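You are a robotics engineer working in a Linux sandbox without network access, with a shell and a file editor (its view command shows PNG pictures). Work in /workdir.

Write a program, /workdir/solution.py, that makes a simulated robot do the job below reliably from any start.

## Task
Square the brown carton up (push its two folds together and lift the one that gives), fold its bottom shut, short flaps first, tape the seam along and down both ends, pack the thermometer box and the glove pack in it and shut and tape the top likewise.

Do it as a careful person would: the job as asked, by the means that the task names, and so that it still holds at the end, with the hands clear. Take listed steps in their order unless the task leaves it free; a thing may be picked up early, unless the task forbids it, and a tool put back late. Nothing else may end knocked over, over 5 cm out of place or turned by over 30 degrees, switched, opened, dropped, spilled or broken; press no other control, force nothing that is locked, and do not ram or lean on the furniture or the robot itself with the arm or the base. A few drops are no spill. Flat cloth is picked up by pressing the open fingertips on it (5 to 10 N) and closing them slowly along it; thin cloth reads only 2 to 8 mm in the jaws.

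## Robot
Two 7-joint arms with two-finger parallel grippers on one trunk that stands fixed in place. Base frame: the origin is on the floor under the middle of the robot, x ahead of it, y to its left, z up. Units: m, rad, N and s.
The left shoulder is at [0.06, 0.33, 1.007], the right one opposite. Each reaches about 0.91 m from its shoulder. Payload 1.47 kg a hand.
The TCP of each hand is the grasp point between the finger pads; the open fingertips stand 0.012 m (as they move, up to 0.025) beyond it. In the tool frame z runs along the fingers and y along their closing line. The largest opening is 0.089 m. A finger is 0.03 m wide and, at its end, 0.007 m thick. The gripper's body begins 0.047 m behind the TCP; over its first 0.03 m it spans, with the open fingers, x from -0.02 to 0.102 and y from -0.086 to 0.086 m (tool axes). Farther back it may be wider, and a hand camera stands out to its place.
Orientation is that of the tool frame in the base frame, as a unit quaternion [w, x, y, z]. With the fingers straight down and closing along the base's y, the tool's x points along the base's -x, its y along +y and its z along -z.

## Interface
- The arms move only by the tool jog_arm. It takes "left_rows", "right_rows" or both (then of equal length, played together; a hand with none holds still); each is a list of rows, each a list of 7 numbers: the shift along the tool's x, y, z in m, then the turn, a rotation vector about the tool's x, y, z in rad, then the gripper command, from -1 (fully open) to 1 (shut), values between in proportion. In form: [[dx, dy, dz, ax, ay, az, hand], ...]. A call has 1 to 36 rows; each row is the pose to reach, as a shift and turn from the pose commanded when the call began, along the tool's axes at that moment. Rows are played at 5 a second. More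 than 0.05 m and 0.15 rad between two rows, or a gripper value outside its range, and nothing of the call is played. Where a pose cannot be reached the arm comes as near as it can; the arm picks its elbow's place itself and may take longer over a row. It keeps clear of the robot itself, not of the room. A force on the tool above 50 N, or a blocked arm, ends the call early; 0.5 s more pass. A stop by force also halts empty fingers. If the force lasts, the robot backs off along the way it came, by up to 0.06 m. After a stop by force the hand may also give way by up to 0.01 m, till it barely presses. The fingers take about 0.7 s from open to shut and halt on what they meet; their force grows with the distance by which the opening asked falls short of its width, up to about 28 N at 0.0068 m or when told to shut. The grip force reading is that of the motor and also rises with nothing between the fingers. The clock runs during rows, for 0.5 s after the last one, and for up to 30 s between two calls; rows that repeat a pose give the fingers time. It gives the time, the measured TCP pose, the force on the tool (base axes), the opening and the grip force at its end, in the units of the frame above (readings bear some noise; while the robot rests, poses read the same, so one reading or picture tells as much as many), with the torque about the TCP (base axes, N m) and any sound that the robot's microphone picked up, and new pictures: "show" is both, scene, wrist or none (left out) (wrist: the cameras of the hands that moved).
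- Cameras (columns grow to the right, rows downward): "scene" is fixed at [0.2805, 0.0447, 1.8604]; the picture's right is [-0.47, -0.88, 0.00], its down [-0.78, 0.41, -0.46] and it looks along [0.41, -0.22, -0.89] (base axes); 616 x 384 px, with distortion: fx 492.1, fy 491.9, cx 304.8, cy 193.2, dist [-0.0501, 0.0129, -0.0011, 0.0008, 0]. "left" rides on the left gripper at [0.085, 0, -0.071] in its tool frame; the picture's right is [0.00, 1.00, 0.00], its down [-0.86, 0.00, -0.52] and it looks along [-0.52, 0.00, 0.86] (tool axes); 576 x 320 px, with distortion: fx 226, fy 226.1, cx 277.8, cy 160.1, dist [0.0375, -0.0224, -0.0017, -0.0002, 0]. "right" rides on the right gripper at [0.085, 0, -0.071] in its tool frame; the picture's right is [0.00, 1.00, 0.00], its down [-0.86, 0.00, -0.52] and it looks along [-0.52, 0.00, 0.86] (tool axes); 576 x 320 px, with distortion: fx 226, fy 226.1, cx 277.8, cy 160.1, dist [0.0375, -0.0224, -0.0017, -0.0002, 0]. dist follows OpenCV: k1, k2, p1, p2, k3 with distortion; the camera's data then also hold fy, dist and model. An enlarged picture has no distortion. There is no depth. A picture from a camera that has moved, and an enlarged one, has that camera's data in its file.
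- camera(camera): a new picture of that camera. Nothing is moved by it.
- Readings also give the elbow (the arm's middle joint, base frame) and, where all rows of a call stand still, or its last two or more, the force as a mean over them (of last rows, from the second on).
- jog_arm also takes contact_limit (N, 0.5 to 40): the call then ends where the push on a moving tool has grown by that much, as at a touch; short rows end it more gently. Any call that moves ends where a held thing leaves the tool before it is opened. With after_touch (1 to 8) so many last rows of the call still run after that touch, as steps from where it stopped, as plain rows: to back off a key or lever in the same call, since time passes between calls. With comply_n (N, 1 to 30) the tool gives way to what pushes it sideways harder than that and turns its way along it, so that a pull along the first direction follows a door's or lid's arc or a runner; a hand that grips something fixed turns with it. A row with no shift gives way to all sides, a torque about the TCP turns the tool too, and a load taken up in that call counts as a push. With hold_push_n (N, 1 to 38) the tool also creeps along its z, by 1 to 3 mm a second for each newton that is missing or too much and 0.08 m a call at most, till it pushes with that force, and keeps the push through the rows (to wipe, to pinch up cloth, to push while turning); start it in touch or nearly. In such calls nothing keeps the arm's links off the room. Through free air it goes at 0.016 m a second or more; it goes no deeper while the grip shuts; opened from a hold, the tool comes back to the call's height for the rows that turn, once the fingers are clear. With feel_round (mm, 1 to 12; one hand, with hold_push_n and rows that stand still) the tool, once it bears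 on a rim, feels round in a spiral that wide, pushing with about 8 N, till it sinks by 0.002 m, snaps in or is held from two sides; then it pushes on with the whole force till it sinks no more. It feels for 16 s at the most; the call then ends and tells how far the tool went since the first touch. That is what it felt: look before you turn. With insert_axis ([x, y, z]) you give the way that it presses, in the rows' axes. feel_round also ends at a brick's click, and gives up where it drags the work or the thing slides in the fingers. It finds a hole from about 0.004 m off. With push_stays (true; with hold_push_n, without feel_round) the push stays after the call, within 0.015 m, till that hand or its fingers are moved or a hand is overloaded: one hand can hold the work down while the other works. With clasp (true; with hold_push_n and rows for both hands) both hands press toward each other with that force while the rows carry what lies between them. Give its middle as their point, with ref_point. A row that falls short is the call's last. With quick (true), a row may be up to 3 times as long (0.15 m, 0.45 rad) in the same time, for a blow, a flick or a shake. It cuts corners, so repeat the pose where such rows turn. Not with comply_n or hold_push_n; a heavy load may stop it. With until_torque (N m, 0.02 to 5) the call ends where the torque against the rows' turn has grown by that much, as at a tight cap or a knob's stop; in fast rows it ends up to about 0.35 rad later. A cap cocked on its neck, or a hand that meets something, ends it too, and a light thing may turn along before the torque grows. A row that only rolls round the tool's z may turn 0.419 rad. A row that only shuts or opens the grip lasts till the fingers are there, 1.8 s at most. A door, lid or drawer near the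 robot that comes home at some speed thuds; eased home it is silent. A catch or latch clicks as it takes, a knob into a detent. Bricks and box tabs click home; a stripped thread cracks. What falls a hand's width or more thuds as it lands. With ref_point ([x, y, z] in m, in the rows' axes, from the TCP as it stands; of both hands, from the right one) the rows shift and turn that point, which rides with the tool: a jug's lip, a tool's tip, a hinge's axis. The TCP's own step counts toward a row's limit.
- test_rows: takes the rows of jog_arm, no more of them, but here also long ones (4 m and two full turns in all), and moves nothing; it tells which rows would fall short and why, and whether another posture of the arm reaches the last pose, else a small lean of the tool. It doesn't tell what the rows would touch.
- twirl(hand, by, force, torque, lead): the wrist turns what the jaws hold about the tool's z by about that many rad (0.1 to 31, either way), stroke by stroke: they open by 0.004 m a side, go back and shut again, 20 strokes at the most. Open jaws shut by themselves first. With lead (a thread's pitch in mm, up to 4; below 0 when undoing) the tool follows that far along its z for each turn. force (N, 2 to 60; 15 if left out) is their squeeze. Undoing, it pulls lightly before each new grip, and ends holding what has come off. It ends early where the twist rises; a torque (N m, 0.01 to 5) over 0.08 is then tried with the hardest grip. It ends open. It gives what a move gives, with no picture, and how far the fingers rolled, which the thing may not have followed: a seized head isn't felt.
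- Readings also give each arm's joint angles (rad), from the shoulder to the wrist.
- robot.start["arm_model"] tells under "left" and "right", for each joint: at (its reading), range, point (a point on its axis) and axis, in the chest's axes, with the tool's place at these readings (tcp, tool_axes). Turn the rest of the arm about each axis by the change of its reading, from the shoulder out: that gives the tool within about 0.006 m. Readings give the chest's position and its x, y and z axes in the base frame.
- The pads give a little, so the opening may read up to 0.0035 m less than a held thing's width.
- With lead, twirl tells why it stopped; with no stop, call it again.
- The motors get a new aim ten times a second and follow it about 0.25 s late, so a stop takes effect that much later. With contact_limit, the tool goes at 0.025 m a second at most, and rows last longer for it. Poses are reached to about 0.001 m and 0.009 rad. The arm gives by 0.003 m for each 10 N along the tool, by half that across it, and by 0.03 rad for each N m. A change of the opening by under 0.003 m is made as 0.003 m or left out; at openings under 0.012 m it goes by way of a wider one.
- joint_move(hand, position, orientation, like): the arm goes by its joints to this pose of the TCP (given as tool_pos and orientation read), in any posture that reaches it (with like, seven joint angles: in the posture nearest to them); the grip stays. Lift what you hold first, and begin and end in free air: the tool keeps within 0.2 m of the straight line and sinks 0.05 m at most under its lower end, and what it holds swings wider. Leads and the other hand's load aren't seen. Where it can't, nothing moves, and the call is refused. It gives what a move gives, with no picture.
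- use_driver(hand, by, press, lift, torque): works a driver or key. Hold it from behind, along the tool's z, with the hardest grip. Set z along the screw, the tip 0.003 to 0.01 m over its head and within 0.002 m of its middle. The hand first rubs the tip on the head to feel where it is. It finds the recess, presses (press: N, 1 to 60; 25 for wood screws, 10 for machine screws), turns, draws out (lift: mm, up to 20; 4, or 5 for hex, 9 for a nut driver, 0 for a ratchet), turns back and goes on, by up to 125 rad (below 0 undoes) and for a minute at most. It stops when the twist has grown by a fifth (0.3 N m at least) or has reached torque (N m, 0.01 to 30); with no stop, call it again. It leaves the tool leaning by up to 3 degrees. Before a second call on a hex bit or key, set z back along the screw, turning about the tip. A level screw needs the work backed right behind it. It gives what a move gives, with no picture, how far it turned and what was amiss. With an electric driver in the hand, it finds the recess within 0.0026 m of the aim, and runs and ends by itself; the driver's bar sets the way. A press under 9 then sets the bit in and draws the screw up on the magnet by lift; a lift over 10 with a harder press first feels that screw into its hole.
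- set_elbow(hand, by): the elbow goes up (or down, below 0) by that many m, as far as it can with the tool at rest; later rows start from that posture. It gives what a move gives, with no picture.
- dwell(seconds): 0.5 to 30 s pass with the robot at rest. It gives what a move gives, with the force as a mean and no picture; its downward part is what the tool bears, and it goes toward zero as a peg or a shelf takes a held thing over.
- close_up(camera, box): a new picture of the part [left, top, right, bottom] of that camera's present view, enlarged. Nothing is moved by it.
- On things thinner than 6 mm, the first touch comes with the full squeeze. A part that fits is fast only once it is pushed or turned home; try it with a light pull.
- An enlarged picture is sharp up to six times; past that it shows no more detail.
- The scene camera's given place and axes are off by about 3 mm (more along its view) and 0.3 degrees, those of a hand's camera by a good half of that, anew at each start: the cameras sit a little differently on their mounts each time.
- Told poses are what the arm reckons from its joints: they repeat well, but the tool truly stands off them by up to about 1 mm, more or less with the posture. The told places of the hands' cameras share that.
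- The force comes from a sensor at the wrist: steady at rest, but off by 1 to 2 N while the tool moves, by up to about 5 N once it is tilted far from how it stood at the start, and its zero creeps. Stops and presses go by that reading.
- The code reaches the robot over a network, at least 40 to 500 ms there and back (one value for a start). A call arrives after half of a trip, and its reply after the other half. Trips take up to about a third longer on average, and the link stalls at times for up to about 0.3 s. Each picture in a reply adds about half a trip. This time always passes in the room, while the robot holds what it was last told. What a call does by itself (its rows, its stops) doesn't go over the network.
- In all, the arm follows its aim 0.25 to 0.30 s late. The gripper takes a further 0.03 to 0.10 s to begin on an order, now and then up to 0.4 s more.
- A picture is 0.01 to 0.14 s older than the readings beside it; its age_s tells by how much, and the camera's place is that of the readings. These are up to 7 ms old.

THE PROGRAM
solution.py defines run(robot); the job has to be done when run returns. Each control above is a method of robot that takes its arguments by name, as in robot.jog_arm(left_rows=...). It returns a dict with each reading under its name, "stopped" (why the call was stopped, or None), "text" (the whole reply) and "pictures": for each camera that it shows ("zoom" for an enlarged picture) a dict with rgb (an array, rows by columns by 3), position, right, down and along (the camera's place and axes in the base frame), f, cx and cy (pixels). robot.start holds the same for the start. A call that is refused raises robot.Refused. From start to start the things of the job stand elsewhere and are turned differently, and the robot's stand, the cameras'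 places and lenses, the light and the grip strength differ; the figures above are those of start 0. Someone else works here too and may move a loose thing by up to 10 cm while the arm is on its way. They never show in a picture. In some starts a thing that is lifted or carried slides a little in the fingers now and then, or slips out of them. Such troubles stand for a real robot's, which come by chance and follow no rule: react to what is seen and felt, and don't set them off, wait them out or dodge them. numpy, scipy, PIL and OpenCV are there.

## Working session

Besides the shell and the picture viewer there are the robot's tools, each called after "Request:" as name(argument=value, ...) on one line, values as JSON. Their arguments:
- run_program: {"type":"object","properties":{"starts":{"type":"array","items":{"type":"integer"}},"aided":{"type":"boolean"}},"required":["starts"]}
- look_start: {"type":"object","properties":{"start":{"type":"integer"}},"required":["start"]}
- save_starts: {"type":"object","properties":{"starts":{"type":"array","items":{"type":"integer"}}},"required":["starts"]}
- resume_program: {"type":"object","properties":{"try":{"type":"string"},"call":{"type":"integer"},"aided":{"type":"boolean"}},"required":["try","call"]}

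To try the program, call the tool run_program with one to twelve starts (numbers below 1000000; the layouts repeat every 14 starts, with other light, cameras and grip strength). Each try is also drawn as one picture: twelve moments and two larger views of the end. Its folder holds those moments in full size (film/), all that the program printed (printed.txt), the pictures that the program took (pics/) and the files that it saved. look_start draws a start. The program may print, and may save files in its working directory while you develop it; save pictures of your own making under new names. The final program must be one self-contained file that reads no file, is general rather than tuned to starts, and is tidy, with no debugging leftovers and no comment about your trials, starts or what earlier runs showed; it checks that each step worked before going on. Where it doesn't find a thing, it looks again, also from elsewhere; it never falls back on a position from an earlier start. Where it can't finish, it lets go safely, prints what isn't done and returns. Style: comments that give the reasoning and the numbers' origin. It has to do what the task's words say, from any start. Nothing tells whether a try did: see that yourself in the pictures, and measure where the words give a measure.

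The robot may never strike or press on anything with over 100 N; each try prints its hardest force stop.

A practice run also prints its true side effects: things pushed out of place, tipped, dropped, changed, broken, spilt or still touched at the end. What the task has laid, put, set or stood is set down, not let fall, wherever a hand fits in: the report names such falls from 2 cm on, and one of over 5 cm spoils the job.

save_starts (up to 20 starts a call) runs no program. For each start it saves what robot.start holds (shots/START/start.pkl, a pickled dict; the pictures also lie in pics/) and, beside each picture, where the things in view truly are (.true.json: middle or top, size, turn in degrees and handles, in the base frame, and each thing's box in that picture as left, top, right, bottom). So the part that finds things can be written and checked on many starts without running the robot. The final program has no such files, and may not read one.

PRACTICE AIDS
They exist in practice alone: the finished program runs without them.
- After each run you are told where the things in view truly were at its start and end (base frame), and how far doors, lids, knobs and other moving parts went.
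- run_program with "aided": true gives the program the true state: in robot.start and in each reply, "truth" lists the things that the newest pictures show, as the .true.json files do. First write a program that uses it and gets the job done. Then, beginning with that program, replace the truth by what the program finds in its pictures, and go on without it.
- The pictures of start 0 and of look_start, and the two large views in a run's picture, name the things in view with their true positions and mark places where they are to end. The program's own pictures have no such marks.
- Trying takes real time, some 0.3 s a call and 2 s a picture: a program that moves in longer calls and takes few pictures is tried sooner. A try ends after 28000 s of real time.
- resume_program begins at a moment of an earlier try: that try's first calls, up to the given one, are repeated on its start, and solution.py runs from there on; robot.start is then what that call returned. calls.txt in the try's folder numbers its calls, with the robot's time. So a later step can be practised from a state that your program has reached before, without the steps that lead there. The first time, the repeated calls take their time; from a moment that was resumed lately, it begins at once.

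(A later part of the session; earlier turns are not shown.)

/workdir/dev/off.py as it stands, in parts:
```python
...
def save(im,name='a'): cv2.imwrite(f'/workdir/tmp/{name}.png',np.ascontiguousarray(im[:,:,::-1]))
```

View /workdir/runs/090_start162/film.png

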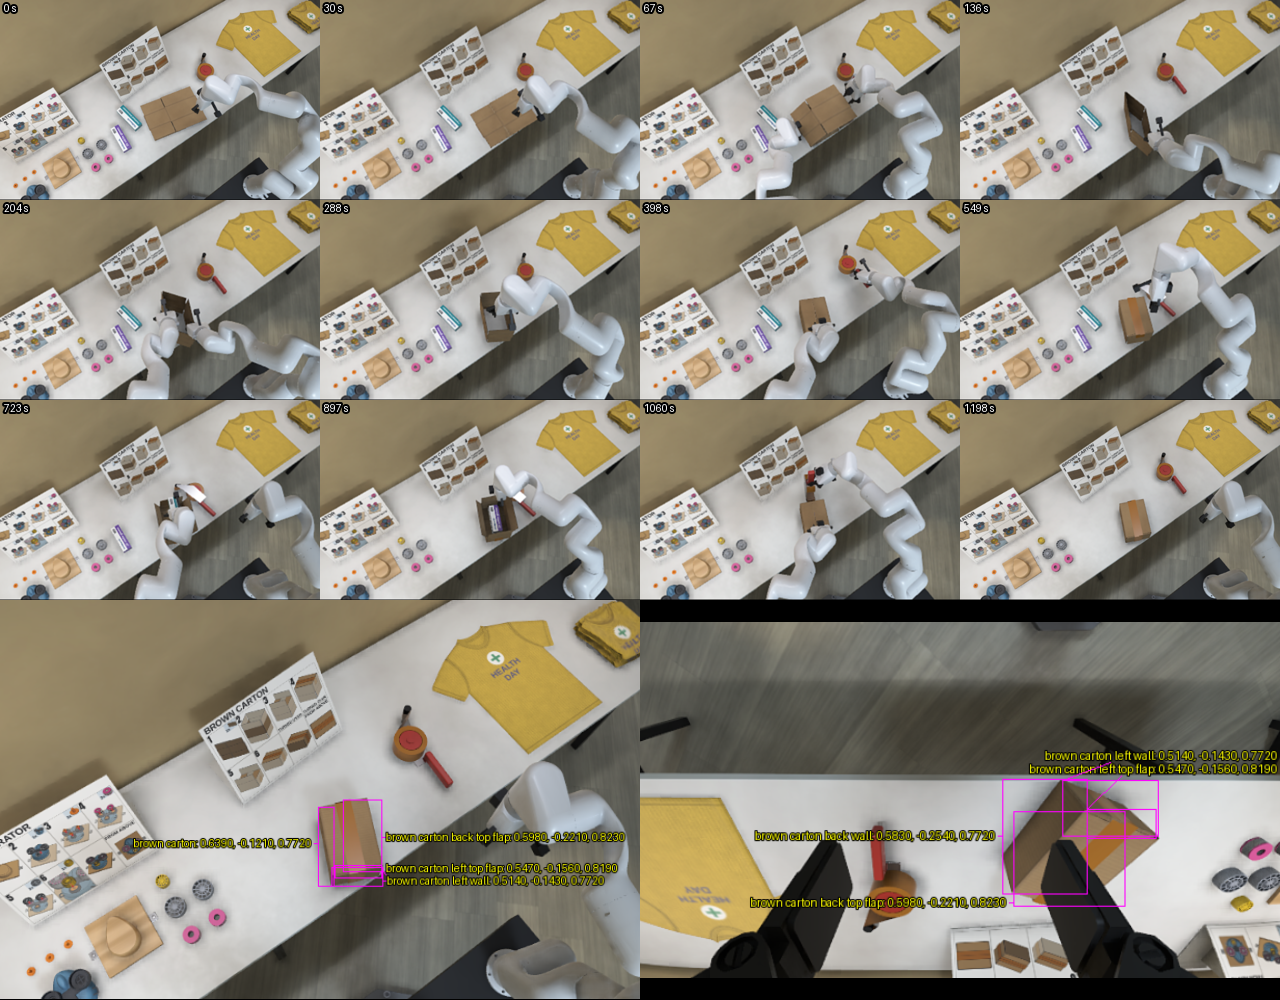

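Request:
run_program(starts=[212,213,214,215,216,217,218,219,220,221,222,223])

```text
start 212: the program ran to its end; ended at 1052 s after 421 calls; force stops 0; side effects: none; picture: runs/091_start212/film.png
truly, at the start (base frame, m): thermometer box middle [0.753, 0.037, 0.74], turned -5.0 degrees; brown carton inside top [0.571, -0.15, 0.793], turned -92.0 degrees; glove pack middle [0.705, 0.138, 0.739], turned -2.0 degrees; brown carton back bottom flap middle [0.525, -0.289, 0.731], turned to 0.0 degrees (shut 90.0, open 0.0); brown carton front bottom flap middle [0.53, -0.149, 0.722], turned to 0.0 degrees (shut 90.0, open 0.0); brown carton left bottom flap middle [0.535, -0.114, 0.728], turned to 0.0 degrees (shut 90.0, open 0.0); brown carton back wall middle [0.612, -0.291, 0.731], turned to 178.0 degrees (shut 90.0, open 0.0); brown carton left wall middle [0.617, -0.117, 0.728], turned to 2.0 degrees (shut 90.0, open 0.0); brown carton back top flap middle [0.698, -0.294, 0.731], turned to 0.0 degrees (shut 90.0, open 0.0); pleated filter middle [0.65, 0.335, 0.731], turned 180.0 degrees
truly, at the end (base frame, m): brown carton middle [0.632, -0.114, 0.772], turned -25.0 degrees; brown carton back top flap middle [0.592, -0.215, 0.823], turned to 90.1 degrees (shut 90.0, open 0.0); brown carton back wall middle [0.577, -0.247, 0.772], turned to 92.6 degrees (shut 90.0, open 0.0); brown carton left top flap middle [0.541, -0.149, 0.819], turned to 89.9 degrees (shut 90.0, open 0.0); brown carton left wall middle [0.508, -0.136, 0.772], turned to 87.4 degrees (shut 90.0, open 0.0)
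truly, parts that move: brown carton back bottom flap turns from 90 (shut) to 0 (open) degrees: 0 at the start, -4.9 to 90.3 on the way, 90 at the end; brown carton front bottom flap turns from 90 (shut) to 0 (open) degrees: 0 at the start, -3.7 to 90.3 on the way, 90 at the end; brown carton left bottom flap turns from 90 (shut) to 0 (open) degrees: 0 at the start, 0 to 93.6 on the way, 89.7 at the end; brown carton back wall turns from 90 (shut) to 0 (open) degrees: 178 at the start, 75.4 to 178 on the way, 92.6 at the end; brown carton left wall turns from 90 (shut) to 0 (open) degrees: 2 at the start, 2 to 104.6 on the way, 87.4 at the end; brown carton back top flap turns from 90 (shut) to 0 (open) degrees: 0 at the start, -51.3 to 90.3 on the way, 90.1 at the end; brown carton front top flap turns from 90 (shut) to 0 (open) degrees: 0 at the start, -49.7 to 90.3 on the way, 90.2 at the end; brown carton left top flap turns from 90 (shut) to 0 (open) degrees: 0 at the start, -0.8 to 92.6 on the way, 89.9 at the end

start 213: the program ran to its end; ended at 1478 s after 579 calls; force stops 0; side effects: none; picture: runs/091_start213/film.png
truly, at the start (base frame, m): thermometer box middle [0.724, -0.011, 0.74], turned 2.0 degrees; brown carton inside top [0.661, -0.183, 0.793], turned -117.0 degrees; glove pack middle [0.624, 0.112, 0.739], turned 0.0 degrees; brown carton right bottom flap middle [0.548, -0.322, 0.724], turned to -0.0 degrees (shut 90.0, open 0.0); brown carton back bottom flap middle [0.561, -0.289, 0.731], turned to 0.0 degrees (shut 90.0, open 0.0); brown carton back wall middle [0.638, -0.328, 0.731], turned to 178.0 degrees (shut 90.0, open 0.0); brown carton front bottom flap middle [0.624, -0.164, 0.722], turned to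 0.0 degrees (shut 90.0, open 0.0); brown carton left bottom flap middle [0.643, -0.134, 0.728], turned to 0.0 degrees (shut 90.0, open 0.0); pleated filter middle [0.65, 0.25, 0.731], turned 180.0 degrees; brown carton back top flap middle [0.715, -0.367, 0.731], turned to 0.0 degrees (shut 90.0, open 0.0); brown carton left wall middle [0.717, -0.172, 0.728], turned to 2.0 degrees (shut 90.0, open 0.0); pleated filter middle [0.65, 0.335, 0.731], turned 180.0 degrees
truly, at the end (base frame, m): brown carton middle [0.638, -0.11, 0.772], turned -22.0 degrees; brown carton back top flap middle [0.601, -0.212, 0.823], turned to 90.1 degrees (shut 90.0, open 0.0); brown carton left top flap middle [0.547, -0.15, 0.819], turned to 89.9 degrees (shut 90.0, open 0.0); brown carton back wall middle [0.588, -0.245, 0.772], turned to 91.4 degrees (shut 90.0, open 0.0); brown carton left wall middle [0.514, -0.138, 0.772], turned to 88.6 degrees (shut 90.0, open 0.0)
truly, parts that move: brown carton right bottom flap turns from 90 (shut) to 0 (open) degrees: -0 at the start, -0 to 94.9 on the way, 89.7 at the end; brown carton back bottom flap turns from 90 (shut) to 0 (open) degrees: 0 at the start, -4.8 to 90.3 on the way, 90 at the end; brown carton back wall turns from 90 (shut) to 0 (open) degrees: 178 at the start, 75.3 to 178 on the way, 91.4 at the end; brown carton front bottom flap turns from 90 (shut) to 0 (open) degrees: 0 at the start, -3.8 to 90.3 on the way, 90 at the end; brown carton left bottom flap turns from 90 (shut) to 0 (open) degrees: 0 at the start, 0 to 95.2 on the way, 89.7 at the end; brown carton back top flap turns from 90 (shut) to 0 (open) degrees: 0 at the start, -51.6 to 90.3 on the way, 90.1 at the end; brown carton left wall turns from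 90 (shut) to 0 (open) degrees: 2 at the start, 2 to 104.7 on the way, 88.6 at the end; brown carton front top flap turns from 90 (shut) to 0 (open) degrees: 0 at the start, -49.9 to 90.3 on the way, 90.3 at the end
While trying to shut and tape its bottom: the right hand finds nothing firm to press on
While letting go with the right hand: the tape gun has slipped out of the right hand
While trying to shut and tape its top: the tape gun has slipped out of the right hand
While trying to shut and tape its top: the tape gun has slipped out of the right hand

start 214: the program ran to its end; ended at 1013 s after 410 calls; force stops 0; side effects: none; picture: runs/091_start214/film.png
truly, at the start (base frame, m): thermometer box middle [0.649, 0.009, 0.74], turned 4.0 degrees; brown carton inside top [0.642, -0.149, 0.793], turned -87.0 degrees; glove pack middle [0.721, 0.098, 0.739], turned 6.0 degrees; pleated filter middle [0.65, 0.25, 0.731], turned 180.0 degrees; pleated filter middle [0.65, 0.335, 0.731], turned 180.0 degrees; filter cover middle [0.745, 0.243, 0.732], turned 180.0 degrees; filter cover middle [0.745, 0.335, 0.732], turned 180.0 degrees; brown carton back bottom flap middle [0.607, -0.291, 0.731], turned to 0.0 degrees (shut 90.0, open 0.0); outlet cover middle [0.835, 0.33, 0.731], turned 180.0 degrees; brown carton front bottom flap middle [0.601, -0.151, 0.722], turned to 0.0 degrees (shut 90.0, open 0.0); brown carton back wall middle [0.694, -0.286, 0.731], turned to 178.0 degrees (shut 90.0, open 0.0); brown carton left bottom flap middle [0.603, -0.116, 0.728], turned to 0.0 degrees (shut 90.0, open 0.0); brown carton left wall middle [0.685, -0.112, 0.728], turned to 2.0 degrees (shut 90.0, open 0.0); brown carton back top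 flap middle [0.78, -0.282, 0.731], turned to 0.0 degrees (shut 90.0, open 0.0); brown carton left top flap middle [0.768, -0.108, 0.728], turned to 0.0 degrees (shut 90.0, open 0.0)
truly, at the end (base frame, m): brown carton middle [0.632, -0.107, 0.772], turned -23.0 degrees; brown carton back top flap middle [0.595, -0.208, 0.823], turned to 90.1 degrees (shut 90.0, open 0.0); brown carton back wall middle [0.581, -0.241, 0.772], turned to 92.3 degrees (shut 90.0, open 0.0); brown carton left top flap middle [0.542, -0.145, 0.819], turned to 89.9 degrees (shut 90.0, open 0.0); brown carton left wall middle [0.508, -0.132, 0.772], turned to 87.7 degrees (shut 90.0, open 0.0)
truly, parts that move: brown carton back bottom flap turns from 90 (shut) to 0 (open) degrees: 0 at the start, -5.2 to 90.3 on the way, 90 at the end; brown carton front bottom flap turns from 90 (shut) to 0 (open) degrees: 0 at the start, -3.5 to 90.3 on the way, 90 at the end; brown carton back wall turns from 90 (shut) to 0 (open) degrees: 178 at the start, 74.6 to 178 on the way, 92.3 at the end; brown carton left bottom flap turns from 90 (shut) to 0 (open) degrees: 0 at the start, 0 to 93.8 on the way, 89.7 at the end; brown carton left wall turns from 90 (shut) to 0 (open) degrees: 2 at the start, 2 to 105.4 on the way, 87.7 at the end; brown carton back top flap turns from 90 (shut) to 0 (open) degrees: 0 at the start, -52.3 to 90.3 on the way, 90.1 at the end; brown carton left top flap turns from 90 (shut) to 0 (open) degrees: 0 at the start, 0 to 92.6 on the way, 89.9 at the end; brown carton front top flap turns from 90 (shut) to 0 (open) degrees: 0 at the start, -48.4 to 90.3 on the way, 90.2 at the end

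start 215: the program ran to its end; ended at 1082 s after 421 calls; force stops 0; side effects: none; picture: runs/091_start215/film.png
truly, at the start (base frame, m): brown carton middle [0.641, -0.154, 0.722], turned -77.0 degrees; thermometer box middle [0.73, 0.013, 0.74], turned -6.0 degrees; brown carton inside top [0.598, -0.164, 0.793], turned -77.0 degrees; glove pack middle [0.664, 0.148, 0.739], turned -27.0 degrees; brown carton back bottom flap middle [0.589, -0.309, 0.731], turned to 0.0 degrees (shut 90.0, open 0.0); brown carton right bottom flap middle [0.6, -0.343, 0.724], turned to -0.0 degrees (shut 90.0, open 0.0); brown carton front bottom flap middle [0.557, -0.173, 0.722], turned to 0.0 degrees (shut 90.0, open 0.0); brown carton left bottom flap middle [0.553, -0.138, 0.728], turned to 0.0 degrees (shut 90.0, open 0.0); brown carton back wall middle [0.673, -0.29, 0.731], turned to 178.0 degrees (shut 90.0, open 0.0); brown carton right wall middle [0.681, -0.324, 0.724], turned to 2.0 degrees (shut 90.0, open 0.0); brown carton left wall middle [0.633, -0.119, 0.728], turned to 2.0 degrees (shut 90.0, open 0.0); brown carton back top flap middle [0.757, -0.271, 0.731], turned to 0.0 degrees (shut 90.0, open 0.0); brown carton right top flap middle [0.761, -0.306, 0.724], turned to -0.0 degrees (shut 90.0, open 0.0); pleated filter middle [0.7, 0.25, 0.731], turned 180.0 degrees; brown carton front top flap middle [0.725, -0.134, 0.722], turned to 0.0 degrees (shut 90.0, open 0.0); brown carton left top flap middle [0.714, -0.101, 0.728], turned to 0.0 degrees (shut 90.0, open 0.0)
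truly, at the end (base frame, m): brown carton middle [0.637, -0.126, 0.772], turned -24.0 degrees; brown carton back top flap middle [0.596, -0.225, 0.823], turned to 90.1 degrees (shut 90.0, open 0.0); brown carton left top flap middle [0.544, -0.162, 0.819], turned to 89.9 degrees (shut 90.0, open 0.0); brown carton back wall middle [0.581, -0.258, 0.772], turned to 91.2 degrees (shut 90.0, open 0.0); brown carton left wall middle [0.511, -0.149, 0.772], turned to 88.8 degrees (shut 90.0, open 0.0)
truly, parts that move: brown carton back bottom flap turns from 90 (shut) to 0 (open) degrees: 0 at the start, -4.7 to 90.3 on the way, 90 at the end; brown carton right bottom flap turns from 90 (shut) to 0 (open) degrees: -0 at the start, -0 to 93.9 on the way, 89.7 at the end; brown carton front bottom flap turns from 90 (shut) to 0 (open) degrees: 0 at the start, -3.9 to 90.3 on the way, 90 at the end; brown carton left bottom flap turns from 90 (shut) to 0 (open) degrees: 0 at the start, 0 to 95.4 on the way, 89.7 at the end; brown carton back wall turns from 90 (shut) to 0 (open) degrees: 178 at the start, 75.1 to 178 on the way, 91.2 at the end; brown carton right wall turns from 90 (shut) to 0 (open) degrees: 2 at the start, 2 to 104.9 on the way, 88.8 at the end; brown carton left wall turns from 90 (shut) to 0 (open) degrees: 2 at the start, 2 to 104.9 on the way, 88.8 at the end; brown carton back top flap turns from 90 (shut) to 0 (open) degrees: 0 at the start, -52.7 to 90.3 on the way, 90.1 at the end

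start 216: the program ran to its end; ended at 1055 s after 424 calls; force stops 0; side effects: none; picture: runs/091_start216/film.png
truly, at the start (base frame, m): brown carton middle [0.618, -0.161, 0.722], turned -89.0 degrees; thermometer box middle [0.674, 0.044, 0.74], turned -2.0 degrees; brown carton inside top [0.574, -0.162, 0.793], turned -89.0 degrees; glove pack middle [0.681, 0.152, 0.739], turned 1.0 degrees; brown carton front bottom flap middle [0.532, -0.163, 0.722], turned to 0.0 degrees (shut 90.0, open 0.0); brown carton left bottom flap middle [0.535, -0.127, 0.728], turned to 0.0 degrees (shut 90.0, open 0.0); brown carton back bottom flap middle [0.535, -0.302, 0.731], turned to 0.0 degrees (shut 90.0, open 0.0); brown carton left wall middle [0.617, -0.126, 0.728], turned to 2.0 degrees (shut 90.0, open 0.0); brown carton back wall middle [0.621, -0.301, 0.731], turned to 178.0 degrees (shut 90.0, open 0.0); brown carton left top flap middle [0.7, -0.124, 0.728], turned to 0.0 degrees (shut 90.0, open 0.0); brown carton front top flap middle [0.704, -0.159, 0.722], turned to 0.0 degrees (shut 90.0, open 0.0); brown carton back top flap middle [0.707, -0.299, 0.731], turned to 0.0 degrees (shut 90.0, open 0.0); pleated filter middle [0.65, 0.335, 0.731], turned 180.0 degrees
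truly, at the end (base frame, m): brown carton middle [0.637, -0.116, 0.772], turned -24.0 degrees; brown carton back top flap middle [0.599, -0.217, 0.823], turned to 90.1 degrees (shut 90.0, open 0.0); brown carton back wall middle [0.584, -0.25, 0.772], turned to 92.6 degrees (shut 90.0, open 0.0); brown carton left top flap middle [0.546, -0.153, 0.819], turned to 89.9 degrees (shut 90.0, open 0.0); brown carton left wall middle [0.513, -0.14, 0.772], turned to 87.4 degrees (shut 90.0, open 0.0)
truly, parts that move: brown carton front bottom flap turns from 90 (shut) to 0 (open) degrees: 0 at the start, -3.6 to 90.3 on the way, 90 at the end; brown carton left bottom flap turns from 90 (shut) to 0 (open) degrees: 0 at the start, 0 to 93.6 on the way, 89.7 at the end; brown carton back bottom flap turns from 90 (shut) to 0 (open) degrees: 0 at the start, -5.4 to 90.3 on the way, 90 at the end; brown carton left wall turns from 90 (shut) to 0 (open) degrees: 2 at the start, 2 to 104.7 on the way, 87.4 at the end; brown carton back wall turns from 90 (shut) to 0 (open) degrees: 178 at the start, 75.3 to 178 on the way, 92.6 at the end; brown carton left top flap turns from 90 (shut) to 0 (open) degrees: 0 at the start, -1 to 93 on the way, 89.9 at the end; brown carton front top flap turns from 90 (shut) to 0 (open) degrees: 0 at the start, -50.6 to 90.3 on the way, 90.2 at the end; brown carton back top flap turns from 90 (shut) to 0 (open) degrees: 0 at the start, -51 to 90.3 on the way, 90.1 at the end

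start 217: the program ran to its end; ended at 948 s after 399 calls; force stops 0; side effects: none; picture: runs/091_start217/film.png
truly, at the start (base frame, m): brown carton middle [0.67, -0.139, 0.722], turned -87.0 degrees; thermometer box middle [0.728, 0.04, 0.74], turned 4.0 degrees; brown carton inside top [0.626, -0.141, 0.793], turned -87.0 degrees; glove pack middle [0.642, 0.145, 0.739], turned -11.0 degrees; pleated filter middle [0.65, 0.25, 0.731], turned 180.0 degrees; pleated filter middle [0.65, 0.335, 0.731], turned 180.0 degrees; filter cover middle [0.745, 0.243, 0.732], turned 180.0 degrees; brown carton front bottom flap middle [0.584, -0.143, 0.722], turned to 0.0 degrees (shut 90.0, open 0.0); brown carton left bottom flap middle [0.586, -0.108, 0.728], turned to 0.0 degrees (shut 90.0, open 0.0); filter cover middle [0.745, 0.335, 0.732], turned 180.0 degrees; brown carton back bottom flap middle [0.59, -0.283, 0.731], turned to 0.0 degrees (shut 90.0, open 0.0); brown carton left wall middle [0.669, -0.104, 0.728], turned to 2.0 degrees (shut 90.0, open 0.0); brown carton back wall middle [0.677, -0.279, 0.731], turned to 178.0 degrees (shut 90.0, open 0.0); outlet cover middle [0.835, 0.33, 0.731], turned 180.0 degrees
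truly, at the end (base frame, m): brown carton middle [0.633, -0.104, 0.772], turned -22.0 degrees; brown carton back top flap middle [0.598, -0.206, 0.823], turned to 90.1 degrees (shut 90.0, open 0.0); brown carton back wall middle [0.584, -0.239, 0.772], turned to 92.7 degrees (shut 90.0, open 0.0); brown carton left top flap middle [0.543, -0.143, 0.819], turned to 89.9 degrees (shut 90.0, open 0.0); brown carton left wall middle [0.51, -0.131, 0.772], turned to 87.3 degrees (shut 90.0, open 0.0)
truly, parts that move: brown carton front bottom flap turns from 90 (shut) to 0 (open) degrees: 0 at the start, -4.1 to 90.3 on the way, 90 at the end; brown carton left bottom flap turns from 90 (shut) to 0 (open) degrees: 0 at the start, 0 to 94 on the way, 89.7 at the end; brown carton back bottom flap turns from 90 (shut) to 0 (open) degrees: 0 at the start, -4.7 to 90.3 on the way, 90 at the end; brown carton left wall turns from 90 (shut) to 0 (open) degrees: 2 at the start, 2 to 104.8 on the way, 87.3 at the end; brown carton back wall turns from 90 (shut) to 0 (open) degrees: 178 at the start, 75.2 to 178 on the way, 92.7 at the end; brown carton back top flap turns from 90 (shut) to 0 (open) degrees: 0 at the start, -50.5 to 90.3 on the way, 90.1 at the end; brown carton front top flap turns from 90 (shut) to 0 (open) degrees: 0 at the start, -50.5 to 90.3 on the way, 90.2 at the end; brown carton left top flap turns from 90 (shut) to 0 (open) degrees: 0 at the start, 0 to 92.4 on the way, 89.9 at the end

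start 218: the program ran to its end; ended at 1055 s after 381 calls; force stops 0; side effects: none; picture: runs/091_start218/film.png
truly, at the start (base frame, m): thermometer box middle [0.79, 0.02, 0.74], turned 9.0 degrees; brown carton inside top [0.642, -0.146, 0.793], turned -102.0 degrees; glove pack middle [0.709, 0.128, 0.739], turned -3.0 degrees; brown carton back bottom flap middle [0.572, -0.274, 0.731], turned to 0.0 degrees (shut 90.0, open 0.0); brown carton right bottom flap middle [0.569, -0.309, 0.724], turned to -0.0 degrees (shut 90.0, open 0.0); brown carton back wall middle [0.657, -0.292, 0.731], turned to 178.0 degrees (shut 90.0, open 0.0); brown carton front bottom flap middle [0.601, -0.137, 0.722], turned to 0.0 degrees (shut 90.0, open 0.0); brown carton left bottom flap middle [0.612, -0.104, 0.728], turned to 0.0 degrees (shut 90.0, open 0.0); brown carton left wall middle [0.693, -0.121, 0.728], turned to 2.0 degrees (shut 90.0, open 0.0); brown carton back top flap middle [0.741, -0.31, 0.731], turned to 0.0 degrees (shut 90.0, open 0.0); brown carton front top flap middle [0.77, -0.173, 0.722], turned to 0.0 degrees (shut 90.0, open 0.0); brown carton left top flap middle [0.774, -0.138, 0.728], turned to 0.0 degrees (shut 90.0, open 0.0); pleated filter middle [0.65, 0.25, 0.731], turned 180.0 degrees; pleated filter middle [0.65, 0.335, 0.731], turned 180.0 degrees; filter cover middle [0.745, 0.243, 0.732], turned 180.0 degrees; red tape gun middle [0.736, -0.562, 0.749], turned -5.0 degrees
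truly, at the end (base frame, m): brown carton middle [0.631, -0.108, 0.772], turned -21.0 degrees; brown carton back top flap middle [0.598, -0.211, 0.823], turned to 90.1 degrees (shut 90.0, open 0.0); brown carton left top flap middle [0.542, -0.15, 0.819], turned to 89.9 degrees (shut 90.0, open 0.0); brown carton back wall middle [0.586, -0.244, 0.772], turned to 92.3 degrees (shut 90.0, open 0.0); brown carton left wall middle [0.508, -0.139, 0.772], turned to 87.7 degrees (shut 90.0, open 0.0)
truly, parts that move: brown carton back bottom flap turns from 90 (shut) to 0 (open) degrees: 0 at the start, -6.1 to 90.3 on the way, 90 at the end; brown carton right bottom flap turns from 90 (shut) to 0 (open) degrees: -0 at the start, -0 to 94.1 on the way, 89.7 at the end; brown carton back wall turns from 90 (shut) to 0 (open) degrees: 178 at the start, 75.3 to 178 on the way, 92.3 at the end; brown carton front bottom flap turns from 90 (shut) to 0 (open) degrees: 0 at the start, -3.8 to 90.3 on the way, 90 at the end; brown carton left bottom flap turns from 90 (shut) to 0 (open) degrees: 0 at the start, 0 to 94.7 on the way, 89.7 at the end; brown carton left wall turns from 90 (shut) to 0 (open) degrees: 2 at the start, 2 to 104.7 on the way, 87.7 at the end; brown carton back top flap turns from 90 (shut) to 0 (open) degrees: 0 at the start, -51.6 to 90.3 on the way, 90.1 at the end; brown carton front top flap turns from 90 (shut) to 0 (open) degrees: 0 at the start, -49.7 to 90.3 on the way, 90.3 at the end

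start 219: the program ran to its end; ended at 1029 s after 432 calls; force stops 0; side effects: none; picture: runs/091_start219/film.png
truly, at the start (base frame, m): brown carton middle [0.66, -0.184, 0.722], turned -70.0 degrees; thermometer box middle [0.758, 0.02, 0.74], turned -20.0 degrees; brown carton inside top [0.618, -0.199, 0.793], turned -70.0 degrees; glove pack middle [0.666, 0.139, 0.739], turned -11.0 degrees; brown carton left bottom flap middle [0.571, -0.178, 0.728], turned to 0.0 degrees (shut 90.0, open 0.0); brown carton front bottom flap middle [0.579, -0.213, 0.722], turned to 0.0 degrees (shut 90.0, open 0.0); brown carton back bottom flap middle [0.626, -0.344, 0.731], turned to 0.0 degrees (shut 90.0, open 0.0); brown carton left wall middle [0.648, -0.15, 0.728], turned to 2.0 degrees (shut 90.0, open 0.0)
truly, at the end (base frame, m): brown carton middle [0.66, -0.118, 0.772], turned -28.0 degrees; brown carton back top flap middle [0.616, -0.216, 0.823], turned to 90.1 degrees (shut 90.0, open 0.0); brown carton back wall middle [0.599, -0.247, 0.772], turned to 92.7 degrees (shut 90.0, open 0.0); brown carton left top flap middle [0.567, -0.148, 0.819], turned to 89.9 degrees (shut 90.0, open 0.0)
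truly, parts that move: brown carton left bottom flap turns from 90 (shut) to 0 (open) degrees: 0 at the start, 0 to 93.8 on the way, 89.7 at the end; brown carton front bottom flap turns from 90 (shut) to 0 (open) degrees: 0 at the start, -4.1 to 90.3 on the way, 90 at the end; brown carton back bottom flap turns from 90 (shut) to 0 (open) degrees: 0 at the start, -4.5 to 90.3 on the way, 90 at the end; brown carton left wall turns from 90 (shut) to 0 (open) degrees: 2 at the start, 2 to 105.6 on the way, 87.3 at the end; brown carton back wall turns from 90 (shut) to 0 (open) degrees: 178 at the start, 74.4 to 178 on the way, 92.7 at the end; brown carton left top flap turns from 90 (shut) to 0 (open) degrees: 0 at the start, -1.5 to 92.8 on the way, 89.9 at the end; brown carton front top flap turns from 90 (shut) to 0 (open) degrees: 0 at the start, -48.9 to 90.3 on the way, 90.2 at the end; brown carton back top flap turns from 90 (shut) to 0 (open) degrees: 0 at the start, -51.8 to 90.3 on the way, 90.1 at the end

start 220: the program ran to its end; ended at 1212 s after 482 calls; force stops 0; side effects: none; picture: runs/091_start220/film.png
truly, at the start (base frame, m): brown carton middle [0.604, -0.16, 0.722], turned -90.0 degrees; thermometer box middle [0.718, 0.023, 0.74], turned 9.0 degrees; brown carton inside top [0.56, -0.16, 0.793], turned -90.0 degrees; glove pack middle [0.602, 0.13, 0.739], turned 18.0 degrees; pleated filter middle [0.65, 0.25, 0.731], turned 180.0 degrees; brown carton back wall middle [0.604, -0.3, 0.731], turned to 178.0 degrees (shut 90.0, open 0.0); brown carton back bottom flap middle [0.517, -0.3, 0.731], turned to 0.0 degrees (shut 90.0, open 0.0); brown carton back top flap middle [0.69, -0.3, 0.731], turned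 to 0.0 degrees (shut 90.0, open 0.0); pleated filter middle [0.65, 0.335, 0.731], turned 180.0 degrees; filter cover middle [0.745, 0.243, 0.732], turned 180.0 degrees; brown carton front bottom flap middle [0.518, -0.16, 0.722], turned to 0.0 degrees (shut 90.0, open 0.0); brown carton left wall middle [0.604, -0.125, 0.728], turned to 2.0 degrees (shut 90.0, open 0.0); brown carton front top flap middle [0.69, -0.16, 0.722], turned to 0.0 degrees (shut 90.0, open 0.0); brown carton left bottom flap middle [0.522, -0.125, 0.728], turned to 0.0 degrees (shut 90.0, open 0.0); filter cover middle [0.745, 0.335, 0.732], turned 180.0 degrees; brown carton left top flap middle [0.687, -0.125, 0.728], turned to 0.0 degrees (shut 90.0, open 0.0)
truly, at the end (base frame, m): brown carton middle [0.637, -0.108, 0.772], turned -25.0 degrees; brown carton back top flap middle [0.595, -0.207, 0.823], turned to 90.1 degrees (shut 90.0, open 0.0); brown carton back wall middle [0.58, -0.239, 0.772], turned to 91.8 degrees (shut 90.0, open 0.0); brown carton left top flap middle [0.544, -0.142, 0.819], turned to 89.9 degrees (shut 90.0, open 0.0); brown carton left wall middle [0.511, -0.128, 0.772], turned to 88.2 degrees (shut 90.0, open 0.0)
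truly, parts that move: brown carton back wall turns from 90 (shut) to 0 (open) degrees: 178 at the start, 71.9 to 178 on the way, 91.8 at the end; brown carton back bottom flap turns from 90 (shut) to 0 (open) degrees: 0 at the start, -6.3 to 90.3 on the way, 90 at the end; brown carton back top flap turns from 90 (shut) to 0 (open) degrees: 0 at the start, -52.3 to 90.3 on the way, 90.1 at the end; brown carton front bottom flap turns from 90 (shut) to 0 (open) degrees: 0 at the start, -3.8 to 90.3 on the way, 90 at the end; brown carton left wall turns from 90 (shut) to 0 (open) degrees: 2 at the start, 2 to 108.1 on the way, 88.2 at the end; brown carton front top flap turns from 90 (shut) to 0 (open) degrees: 0 at the start, -49.2 to 90.3 on the way, 90.2 at the end; brown carton left bottom flap turns from 90 (shut) to 0 (open) degrees: 0 at the start, 0 to 94.4 on the way, 89.7 at the end; brown carton left top flap turns from 90 (shut) to 0 (open) degrees: 0 at the start, 0 to 93.8 on the way, 89.9 at the end

start 221: the program ran to its end; ended at 1055 s after 421 calls; force stops 0; side effects: none; picture: runs/091_start221/film.png
truly, at the start (base frame, m): thermometer box middle [0.63, 0.018, 0.74], turned -16.0 degrees; brown carton inside top [0.644, -0.174, 0.793], turned -86.0 degrees; glove pack middle [0.759, 0.149, 0.739], turned -15.0 degrees; brown carton left bottom flap middle [0.603, -0.142, 0.728], turned to 0.0 degrees (shut 90.0, open 0.0); brown carton front bottom flap middle [0.602, -0.177, 0.722], turned to 0.0 degrees (shut 90.0, open 0.0); brown carton back bottom flap middle [0.612, -0.316, 0.731], turned to 0.0 degrees (shut 90.0, open 0.0); brown carton left wall middle [0.685, -0.135, 0.728], turned to 2.0 degrees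 (shut 90.0, open 0.0); brown carton back wall middle [0.698, -0.31, 0.731], turned to 178.0 degrees (shut 90.0, open 0.0)
truly, at the end (base frame, m): brown carton middle [0.639, -0.122, 0.772], turned -25.0 degrees; brown carton back top flap middle [0.599, -0.222, 0.823], turned to 90.1 degrees (shut 90.0, open 0.0); brown carton left top flap middle [0.548, -0.157, 0.819], turned to 89.9 degrees (shut 90.0, open 0.0); brown carton back wall middle [0.585, -0.255, 0.772], turned to 92.4 degrees (shut 90.0, open 0.0); brown carton left wall middle [0.515, -0.144, 0.772], turned to 87.6 degrees (shut 90.0, open 0.0)
truly, parts that move: brown carton left bottom flap turns from 90 (shut) to 0 (open) degrees: 0 at the start, 0 to 94.8 on the way, 89.7 at the end; brown carton front bottom flap turns from 90 (shut) to 0 (open) degrees: 0 at the start, -3.8 to 90.3 on the way, 90 at the end; brown carton back bottom flap turns from 90 (shut) to 0 (open) degrees: 0 at the start, -5.1 to 90.3 on the way, 90 at the end; brown carton left wall turns from 90 (shut) to 0 (open) degrees: 2 at the start, 2 to 103.9 on the way, 87.6 at the end; brown carton back wall turns from 90 (shut) to 0 (open) degrees: 178 at the start, 76.1 to 178 on the way, 92.4 at the end; brown carton back top flap turns from 90 (shut) to 0 (open) degrees: 0 at the start, -51.2 to 90.3 on the way, 90.1 at the end; brown carton left top flap turns from 90 (shut) to 0 (open) degrees: 0 at the start, -1.5 to 93.4 on the way, 89.9 at the end; brown carton front top flap turns from 90 (shut) to 0 (open) degrees: 0 at the start, -49.7 to 90.3 on the way, 90.2 at the end

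start 222: the program ran to its end; ended at 1357 s after 498 calls; force stops 0; side effects: none; picture: runs/091_start222/film.png
truly, at the start (base frame, m): brown carton middle [0.673, -0.177, 0.722], turned -89.0 degrees; thermometer box middle [0.717, -0.015, 0.74], turned -2.0 degrees; brown carton inside top [0.628, -0.178, 0.793], turned -89.0 degrees; glove pack middle [0.607, 0.127, 0.739], turned 5.0 degrees; pleated filter middle [0.65, 0.25, 0.731], turned 180.0 degrees; brown carton back bottom flap middle [0.589, -0.318, 0.731], turned to 0.0 degrees (shut 90.0, open 0.0); brown carton front bottom flap middle [0.586, -0.178, 0.722], turned to 0.0 degrees (shut 90.0, open 0.0); brown carton left bottom flap middle [0.589, -0.143, 0.728], turned to 0.0 degrees (shut 90.0, open 0.0); brown carton right bottom flap middle [0.594, -0.353, 0.724], turned to -0.0 degrees (shut 90.0, open 0.0); pleated filter middle [0.65, 0.335, 0.731], turned 180.0 degrees; filter cover middle [0.745, 0.243, 0.732], turned 180.0 degrees; brown carton left wall middle [0.672, -0.142, 0.728], turned to 2.0 degrees (shut 90.0, open 0.0); brown carton back wall middle [0.675, -0.317, 0.731], turned to 178.0 degrees (shut 90.0, open 0.0); brown carton right wall middle [0.676, -0.352, 0.724], turned to 2.0 degrees (shut 90.0, open 0.0)
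truly, at the end (base frame, m): brown carton middle [0.633, -0.116, 0.772], turned -25.0 degrees; brown carton back top flap middle [0.59, -0.215, 0.823], turned to 90.1 degrees (shut 90.0, open 0.0); brown carton back wall middle [0.575, -0.247, 0.772], turned to 91.4 degrees (shut 90.0, open 0.0); brown carton left top flap middle [0.54, -0.151, 0.819], turned to 89.9 degrees (shut 90.0, open 0.0); brown carton left wall middle [0.507, -0.137, 0.772], turned to 88.6 degrees (shut 90.0, open 0.0)
truly, parts that move: brown carton back bottom flap turns from 90 (shut) to 0 (open) degrees: 0 at the start, -4.9 to 90.3 on the way, 90 at the end; brown carton front bottom flap turns from 90 (shut) to 0 (open) degrees: 0 at the start, -3.8 to 90.3 on the way, 90 at the end; brown carton left bottom flap turns from 90 (shut) to 0 (open) degrees: 0 at the start, 0 to 95.4 on the way, 89.7 at the end; brown carton right bottom flap turns from 90 (shut) to 0 (open) degrees: -0 at the start, -0 to 94.2 on the way, 89.7 at the end; brown carton left wall turns from 90 (shut) to 0 (open) degrees: 2 at the start, 2 to 104.6 on the way, 88.6 at the end; brown carton back wall turns from 90 (shut) to 0 (open) degrees: 178 at the start, 75.4 to 178 on the way, 91.4 at the end; brown carton right wall turns from 90 (shut) to 0 (open) degrees: 2 at the start, 2 to 104.6 on the way, 88.6 at the end; brown carton back top flap turns from 90 (shut) to 0 (open) degrees: 0 at the start, -52.4 to 90.3 on the way, 90.1 at the end
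While trying to shut and tape its bottom: the tape gun has slipped out of the right hand
While trying to shut and tape its bottom: the tape gun has slid far in the fingers

start 223: the program ran to its end; ended at 1156 s after 439 calls; force stops 0; side effects: none; picture: runs/091_start223/film.png
truly, at the start (base frame, m): brown carton middle [0.661, -0.192, 0.722], turned -71.0 degrees; thermometer box middle [0.783, -0.018, 0.74], turned -6.0 degrees; brown carton inside top [0.619, -0.207, 0.793], turned -71.0 degrees; glove pack middle [0.729, 0.118, 0.739], turned -26.0 degrees; brown carton left bottom flap middle [0.572, -0.186, 0.728], turned to 0.0 degrees (shut 90.0, open 0.0); brown carton front bottom flap middle [0.579, -0.22, 0.722], turned to 0.0 degrees (shut 90.0, open 0.0); brown carton back bottom flap middle [0.625, -0.352, 0.731], turned to 0.0 degrees (shut 90.0, open 0.0); pleated filter middle [0.7, 0.25, 0.731], turned 180.0 degrees; brown carton left wall middle [0.649, -0.159, 0.728], turned to 2.0 degrees (shut 90.0, open 0.0)
truly, at the end (base frame, m): brown carton middle [0.657, -0.11, 0.772], turned -20.0 degrees; brown carton back top flap middle [0.627, -0.213, 0.823], turned to 90.1 degrees (shut 90.0, open 0.0); brown carton left top flap middle [0.57, -0.153, 0.819], turned to 89.9 degrees (shut 90.0, open 0.0); brown carton back wall middle [0.615, -0.247, 0.772], turned to 92.6 degrees (shut 90.0, open 0.0)
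truly, parts that move: brown carton left bottom flap turns from 90 (shut) to 0 (open) degrees: 0 at the start, 0 to 94.1 on the way, 89.7 at the end; brown carton front bottom flap turns from 90 (shut) to 0 (open) degrees: 0 at the start, -4.2 to 90.3 on the way, 90 at the end; brown carton back bottom flap turns from 90 (shut) to 0 (open) degrees: 0 at the start, -5.2 to 90.3 on the way, 90 at the end; brown carton left wall turns from 90 (shut) to 0 (open) degrees: 2 at the start, 2 to 107.7 on the way, 87.4 at the end; brown carton back wall turns from 90 (shut) to 0 (open) degrees: 178 at the start, 72.3 to 178 on the way, 92.6 at the end; brown carton left top flap turns from 90 (shut) to 0 (open) degrees: 0 at the start, 0 to 92.2 on the way, 89.9 at the end; brown carton front top flap turns from 90 (shut) to 0 (open) degrees: 0 at the start, -51 to 90.3 on the way, 90.2 at the end; brown carton back top flap turns from 90 (shut) to 0 (open) degrees: 0 at the start, -49.2 to 90.3 on the way, 90.1 at the end
While trying to shut and tape its top: the tape gun has slid far in the fingers
```

```bash
cd /workdir; cmp solution.py tmp/final_v2.py && echo "solution.py is the clean build"; for s in $(seq 212 223); do echo "== $s: $(ls runs/091_start$s/pics | wc -l) pics; $(cat runs/091_start$s/printed.txt | wc -l) lines"; done; ls runs/091_start213 runs/091_start213/film; ls runs/091_start212/pics | grep png | tr '\n' ' '; ls dev
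```

```text
solution.py is the clean build
== 212: 90 pics; 0 lines
== 213: 126 pics; 4 lines
== 214: 90 pics; 0 lines
== 215: 90 pics; 0 lines
== 216: 90 pics; 0 lines
== 217: 88 pics; 0 lines
== 218: 86 pics; 0 lines
== 219: 94 pics; 0 lines
== 220: 96 pics; 0 lines
== 221: 90 pics; 0 lines
== 222: 106 pics; 2 lines
== 223: 96 pics; 1 lines
runs/091_start213:
calls.txt
film
film.png
pics
printed.txt
solution.py

runs/091_start213/film:
00_0s.png
01_44s.png
02_86s.png
03_129s.png
04_217s.png
05_349s.png
06_549s.png
07_686s.png
08_857s.png
09_1007s.png
10_1244s.png
11_1478s.png
000_left.png 000_right.png 000_scene.png 003_right.png 006_right.png 013_scene.png 018_right.png 048_right.png 067_right.png 091_right.png 114_right.png 137_right.png 139_right.png 179_right.png 182_right.png 189_right.png 191_right.png 241_right.png 244_right.png 248_left.png 252_right.png 276_right.png 296_right.png 298_right.png 311_left.png 314_left.png 319_left.png 322_right.png 326_left.png 336_right.png 338_right.png 343_left.png 346_left.png 351_left.png 353_right.png 357_left.png 366_right.png 368_right.png 405_right.png 408_right.png 416_right.png 418_right.png 467_right.png 469_right.png 473_left.png base.py
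c1.py
chunk.py
e1.py
e10.py
e11.py
e12.py
e13.py
e14.py
e15.py
e16.py
e17.py
e18.py
e19.py
e2.py
e20.py
e21.py
e22.py
e23.py
e24.py
e3.py
e4.py
e5.py
e6.py
e7.py
e8.py
e9.py
ed.py
geo.py
gl.sh
gun.py
inst.py
kin.py
lg.sh
mk.sh
mock.py
mont.py
off.py
pr.sh
res.py
rp.py
s6.py
sum.py
tail.py
tr.py
v.py
v2.py
v3.py
v4.py
v5.py
v6.py
v7.py
```

View /workdir/runs/091_start213/film.png

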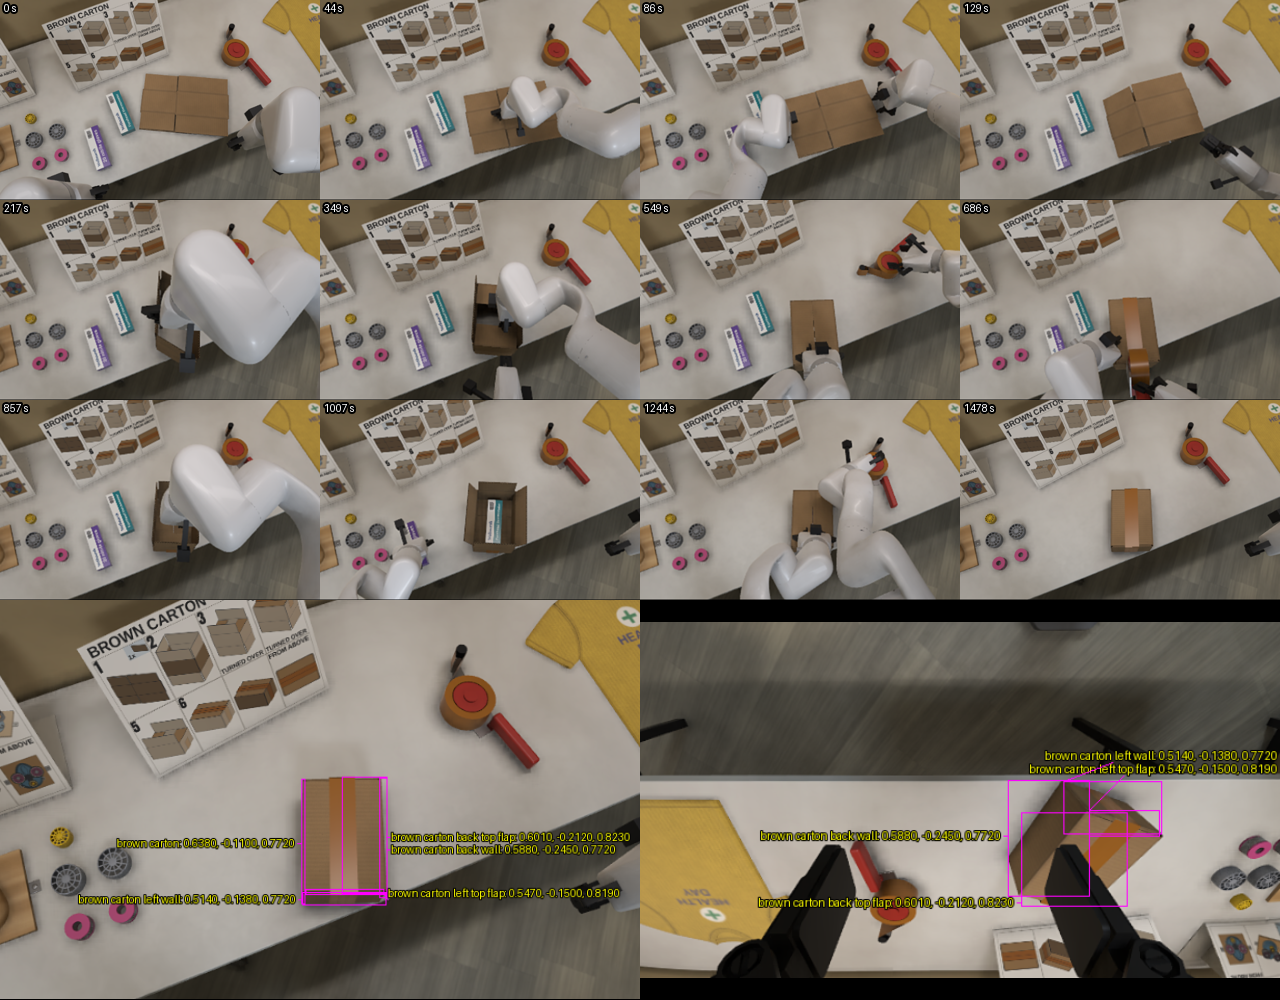

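```bash
cd /workdir; cat > dev/check.py <<'EOF'
import sys, glob, os
from PIL import Image, ImageDraw
run, out, starts = sys.argv[1], sys.argv[2], sys.argv[3:]
W, H = 384, 213
sheet = Image.new('RGB', (5 * W, len(starts) * H))
for r, s in enumerate(starts):
    pics = [p for p in sorted(glob.glob(f'runs/{run}_start{s}/pics/*.png')) if not os.path.basename(p).startswith('000')]
    lefts = [i for i, p in enumerate(pics) if 'left' in p]
    chosen = [lefts[0] - 1, lefts[0], lefts[-2] + 1, lefts[-1] - 1, lefts[-1]]
    for c, (i, label) in enumerate(zip(chosen, ('bottom far', 'bottom near', 'packed', 'top far', 'top near'))):
        im = Image.open(pics[i]).convert('RGB').resize((W, H), Image.LANCZOS)
        ImageDraw.Draw(im).text((3, 3), f'{s} {label} {os.path.basename(pics[i])[:3]}', fill=(255, 255, 0))
        sheet.paste(im, (c * W, r * H))
sheet.save(out)
EOF
python3 dev/check.py 091 tmp/chk_a.png 212 213 214 215 216 217; python3 dev/check.py 091 tmp/chk_b.png 218 219 220 221 222 223
```

```text
(no output)
```

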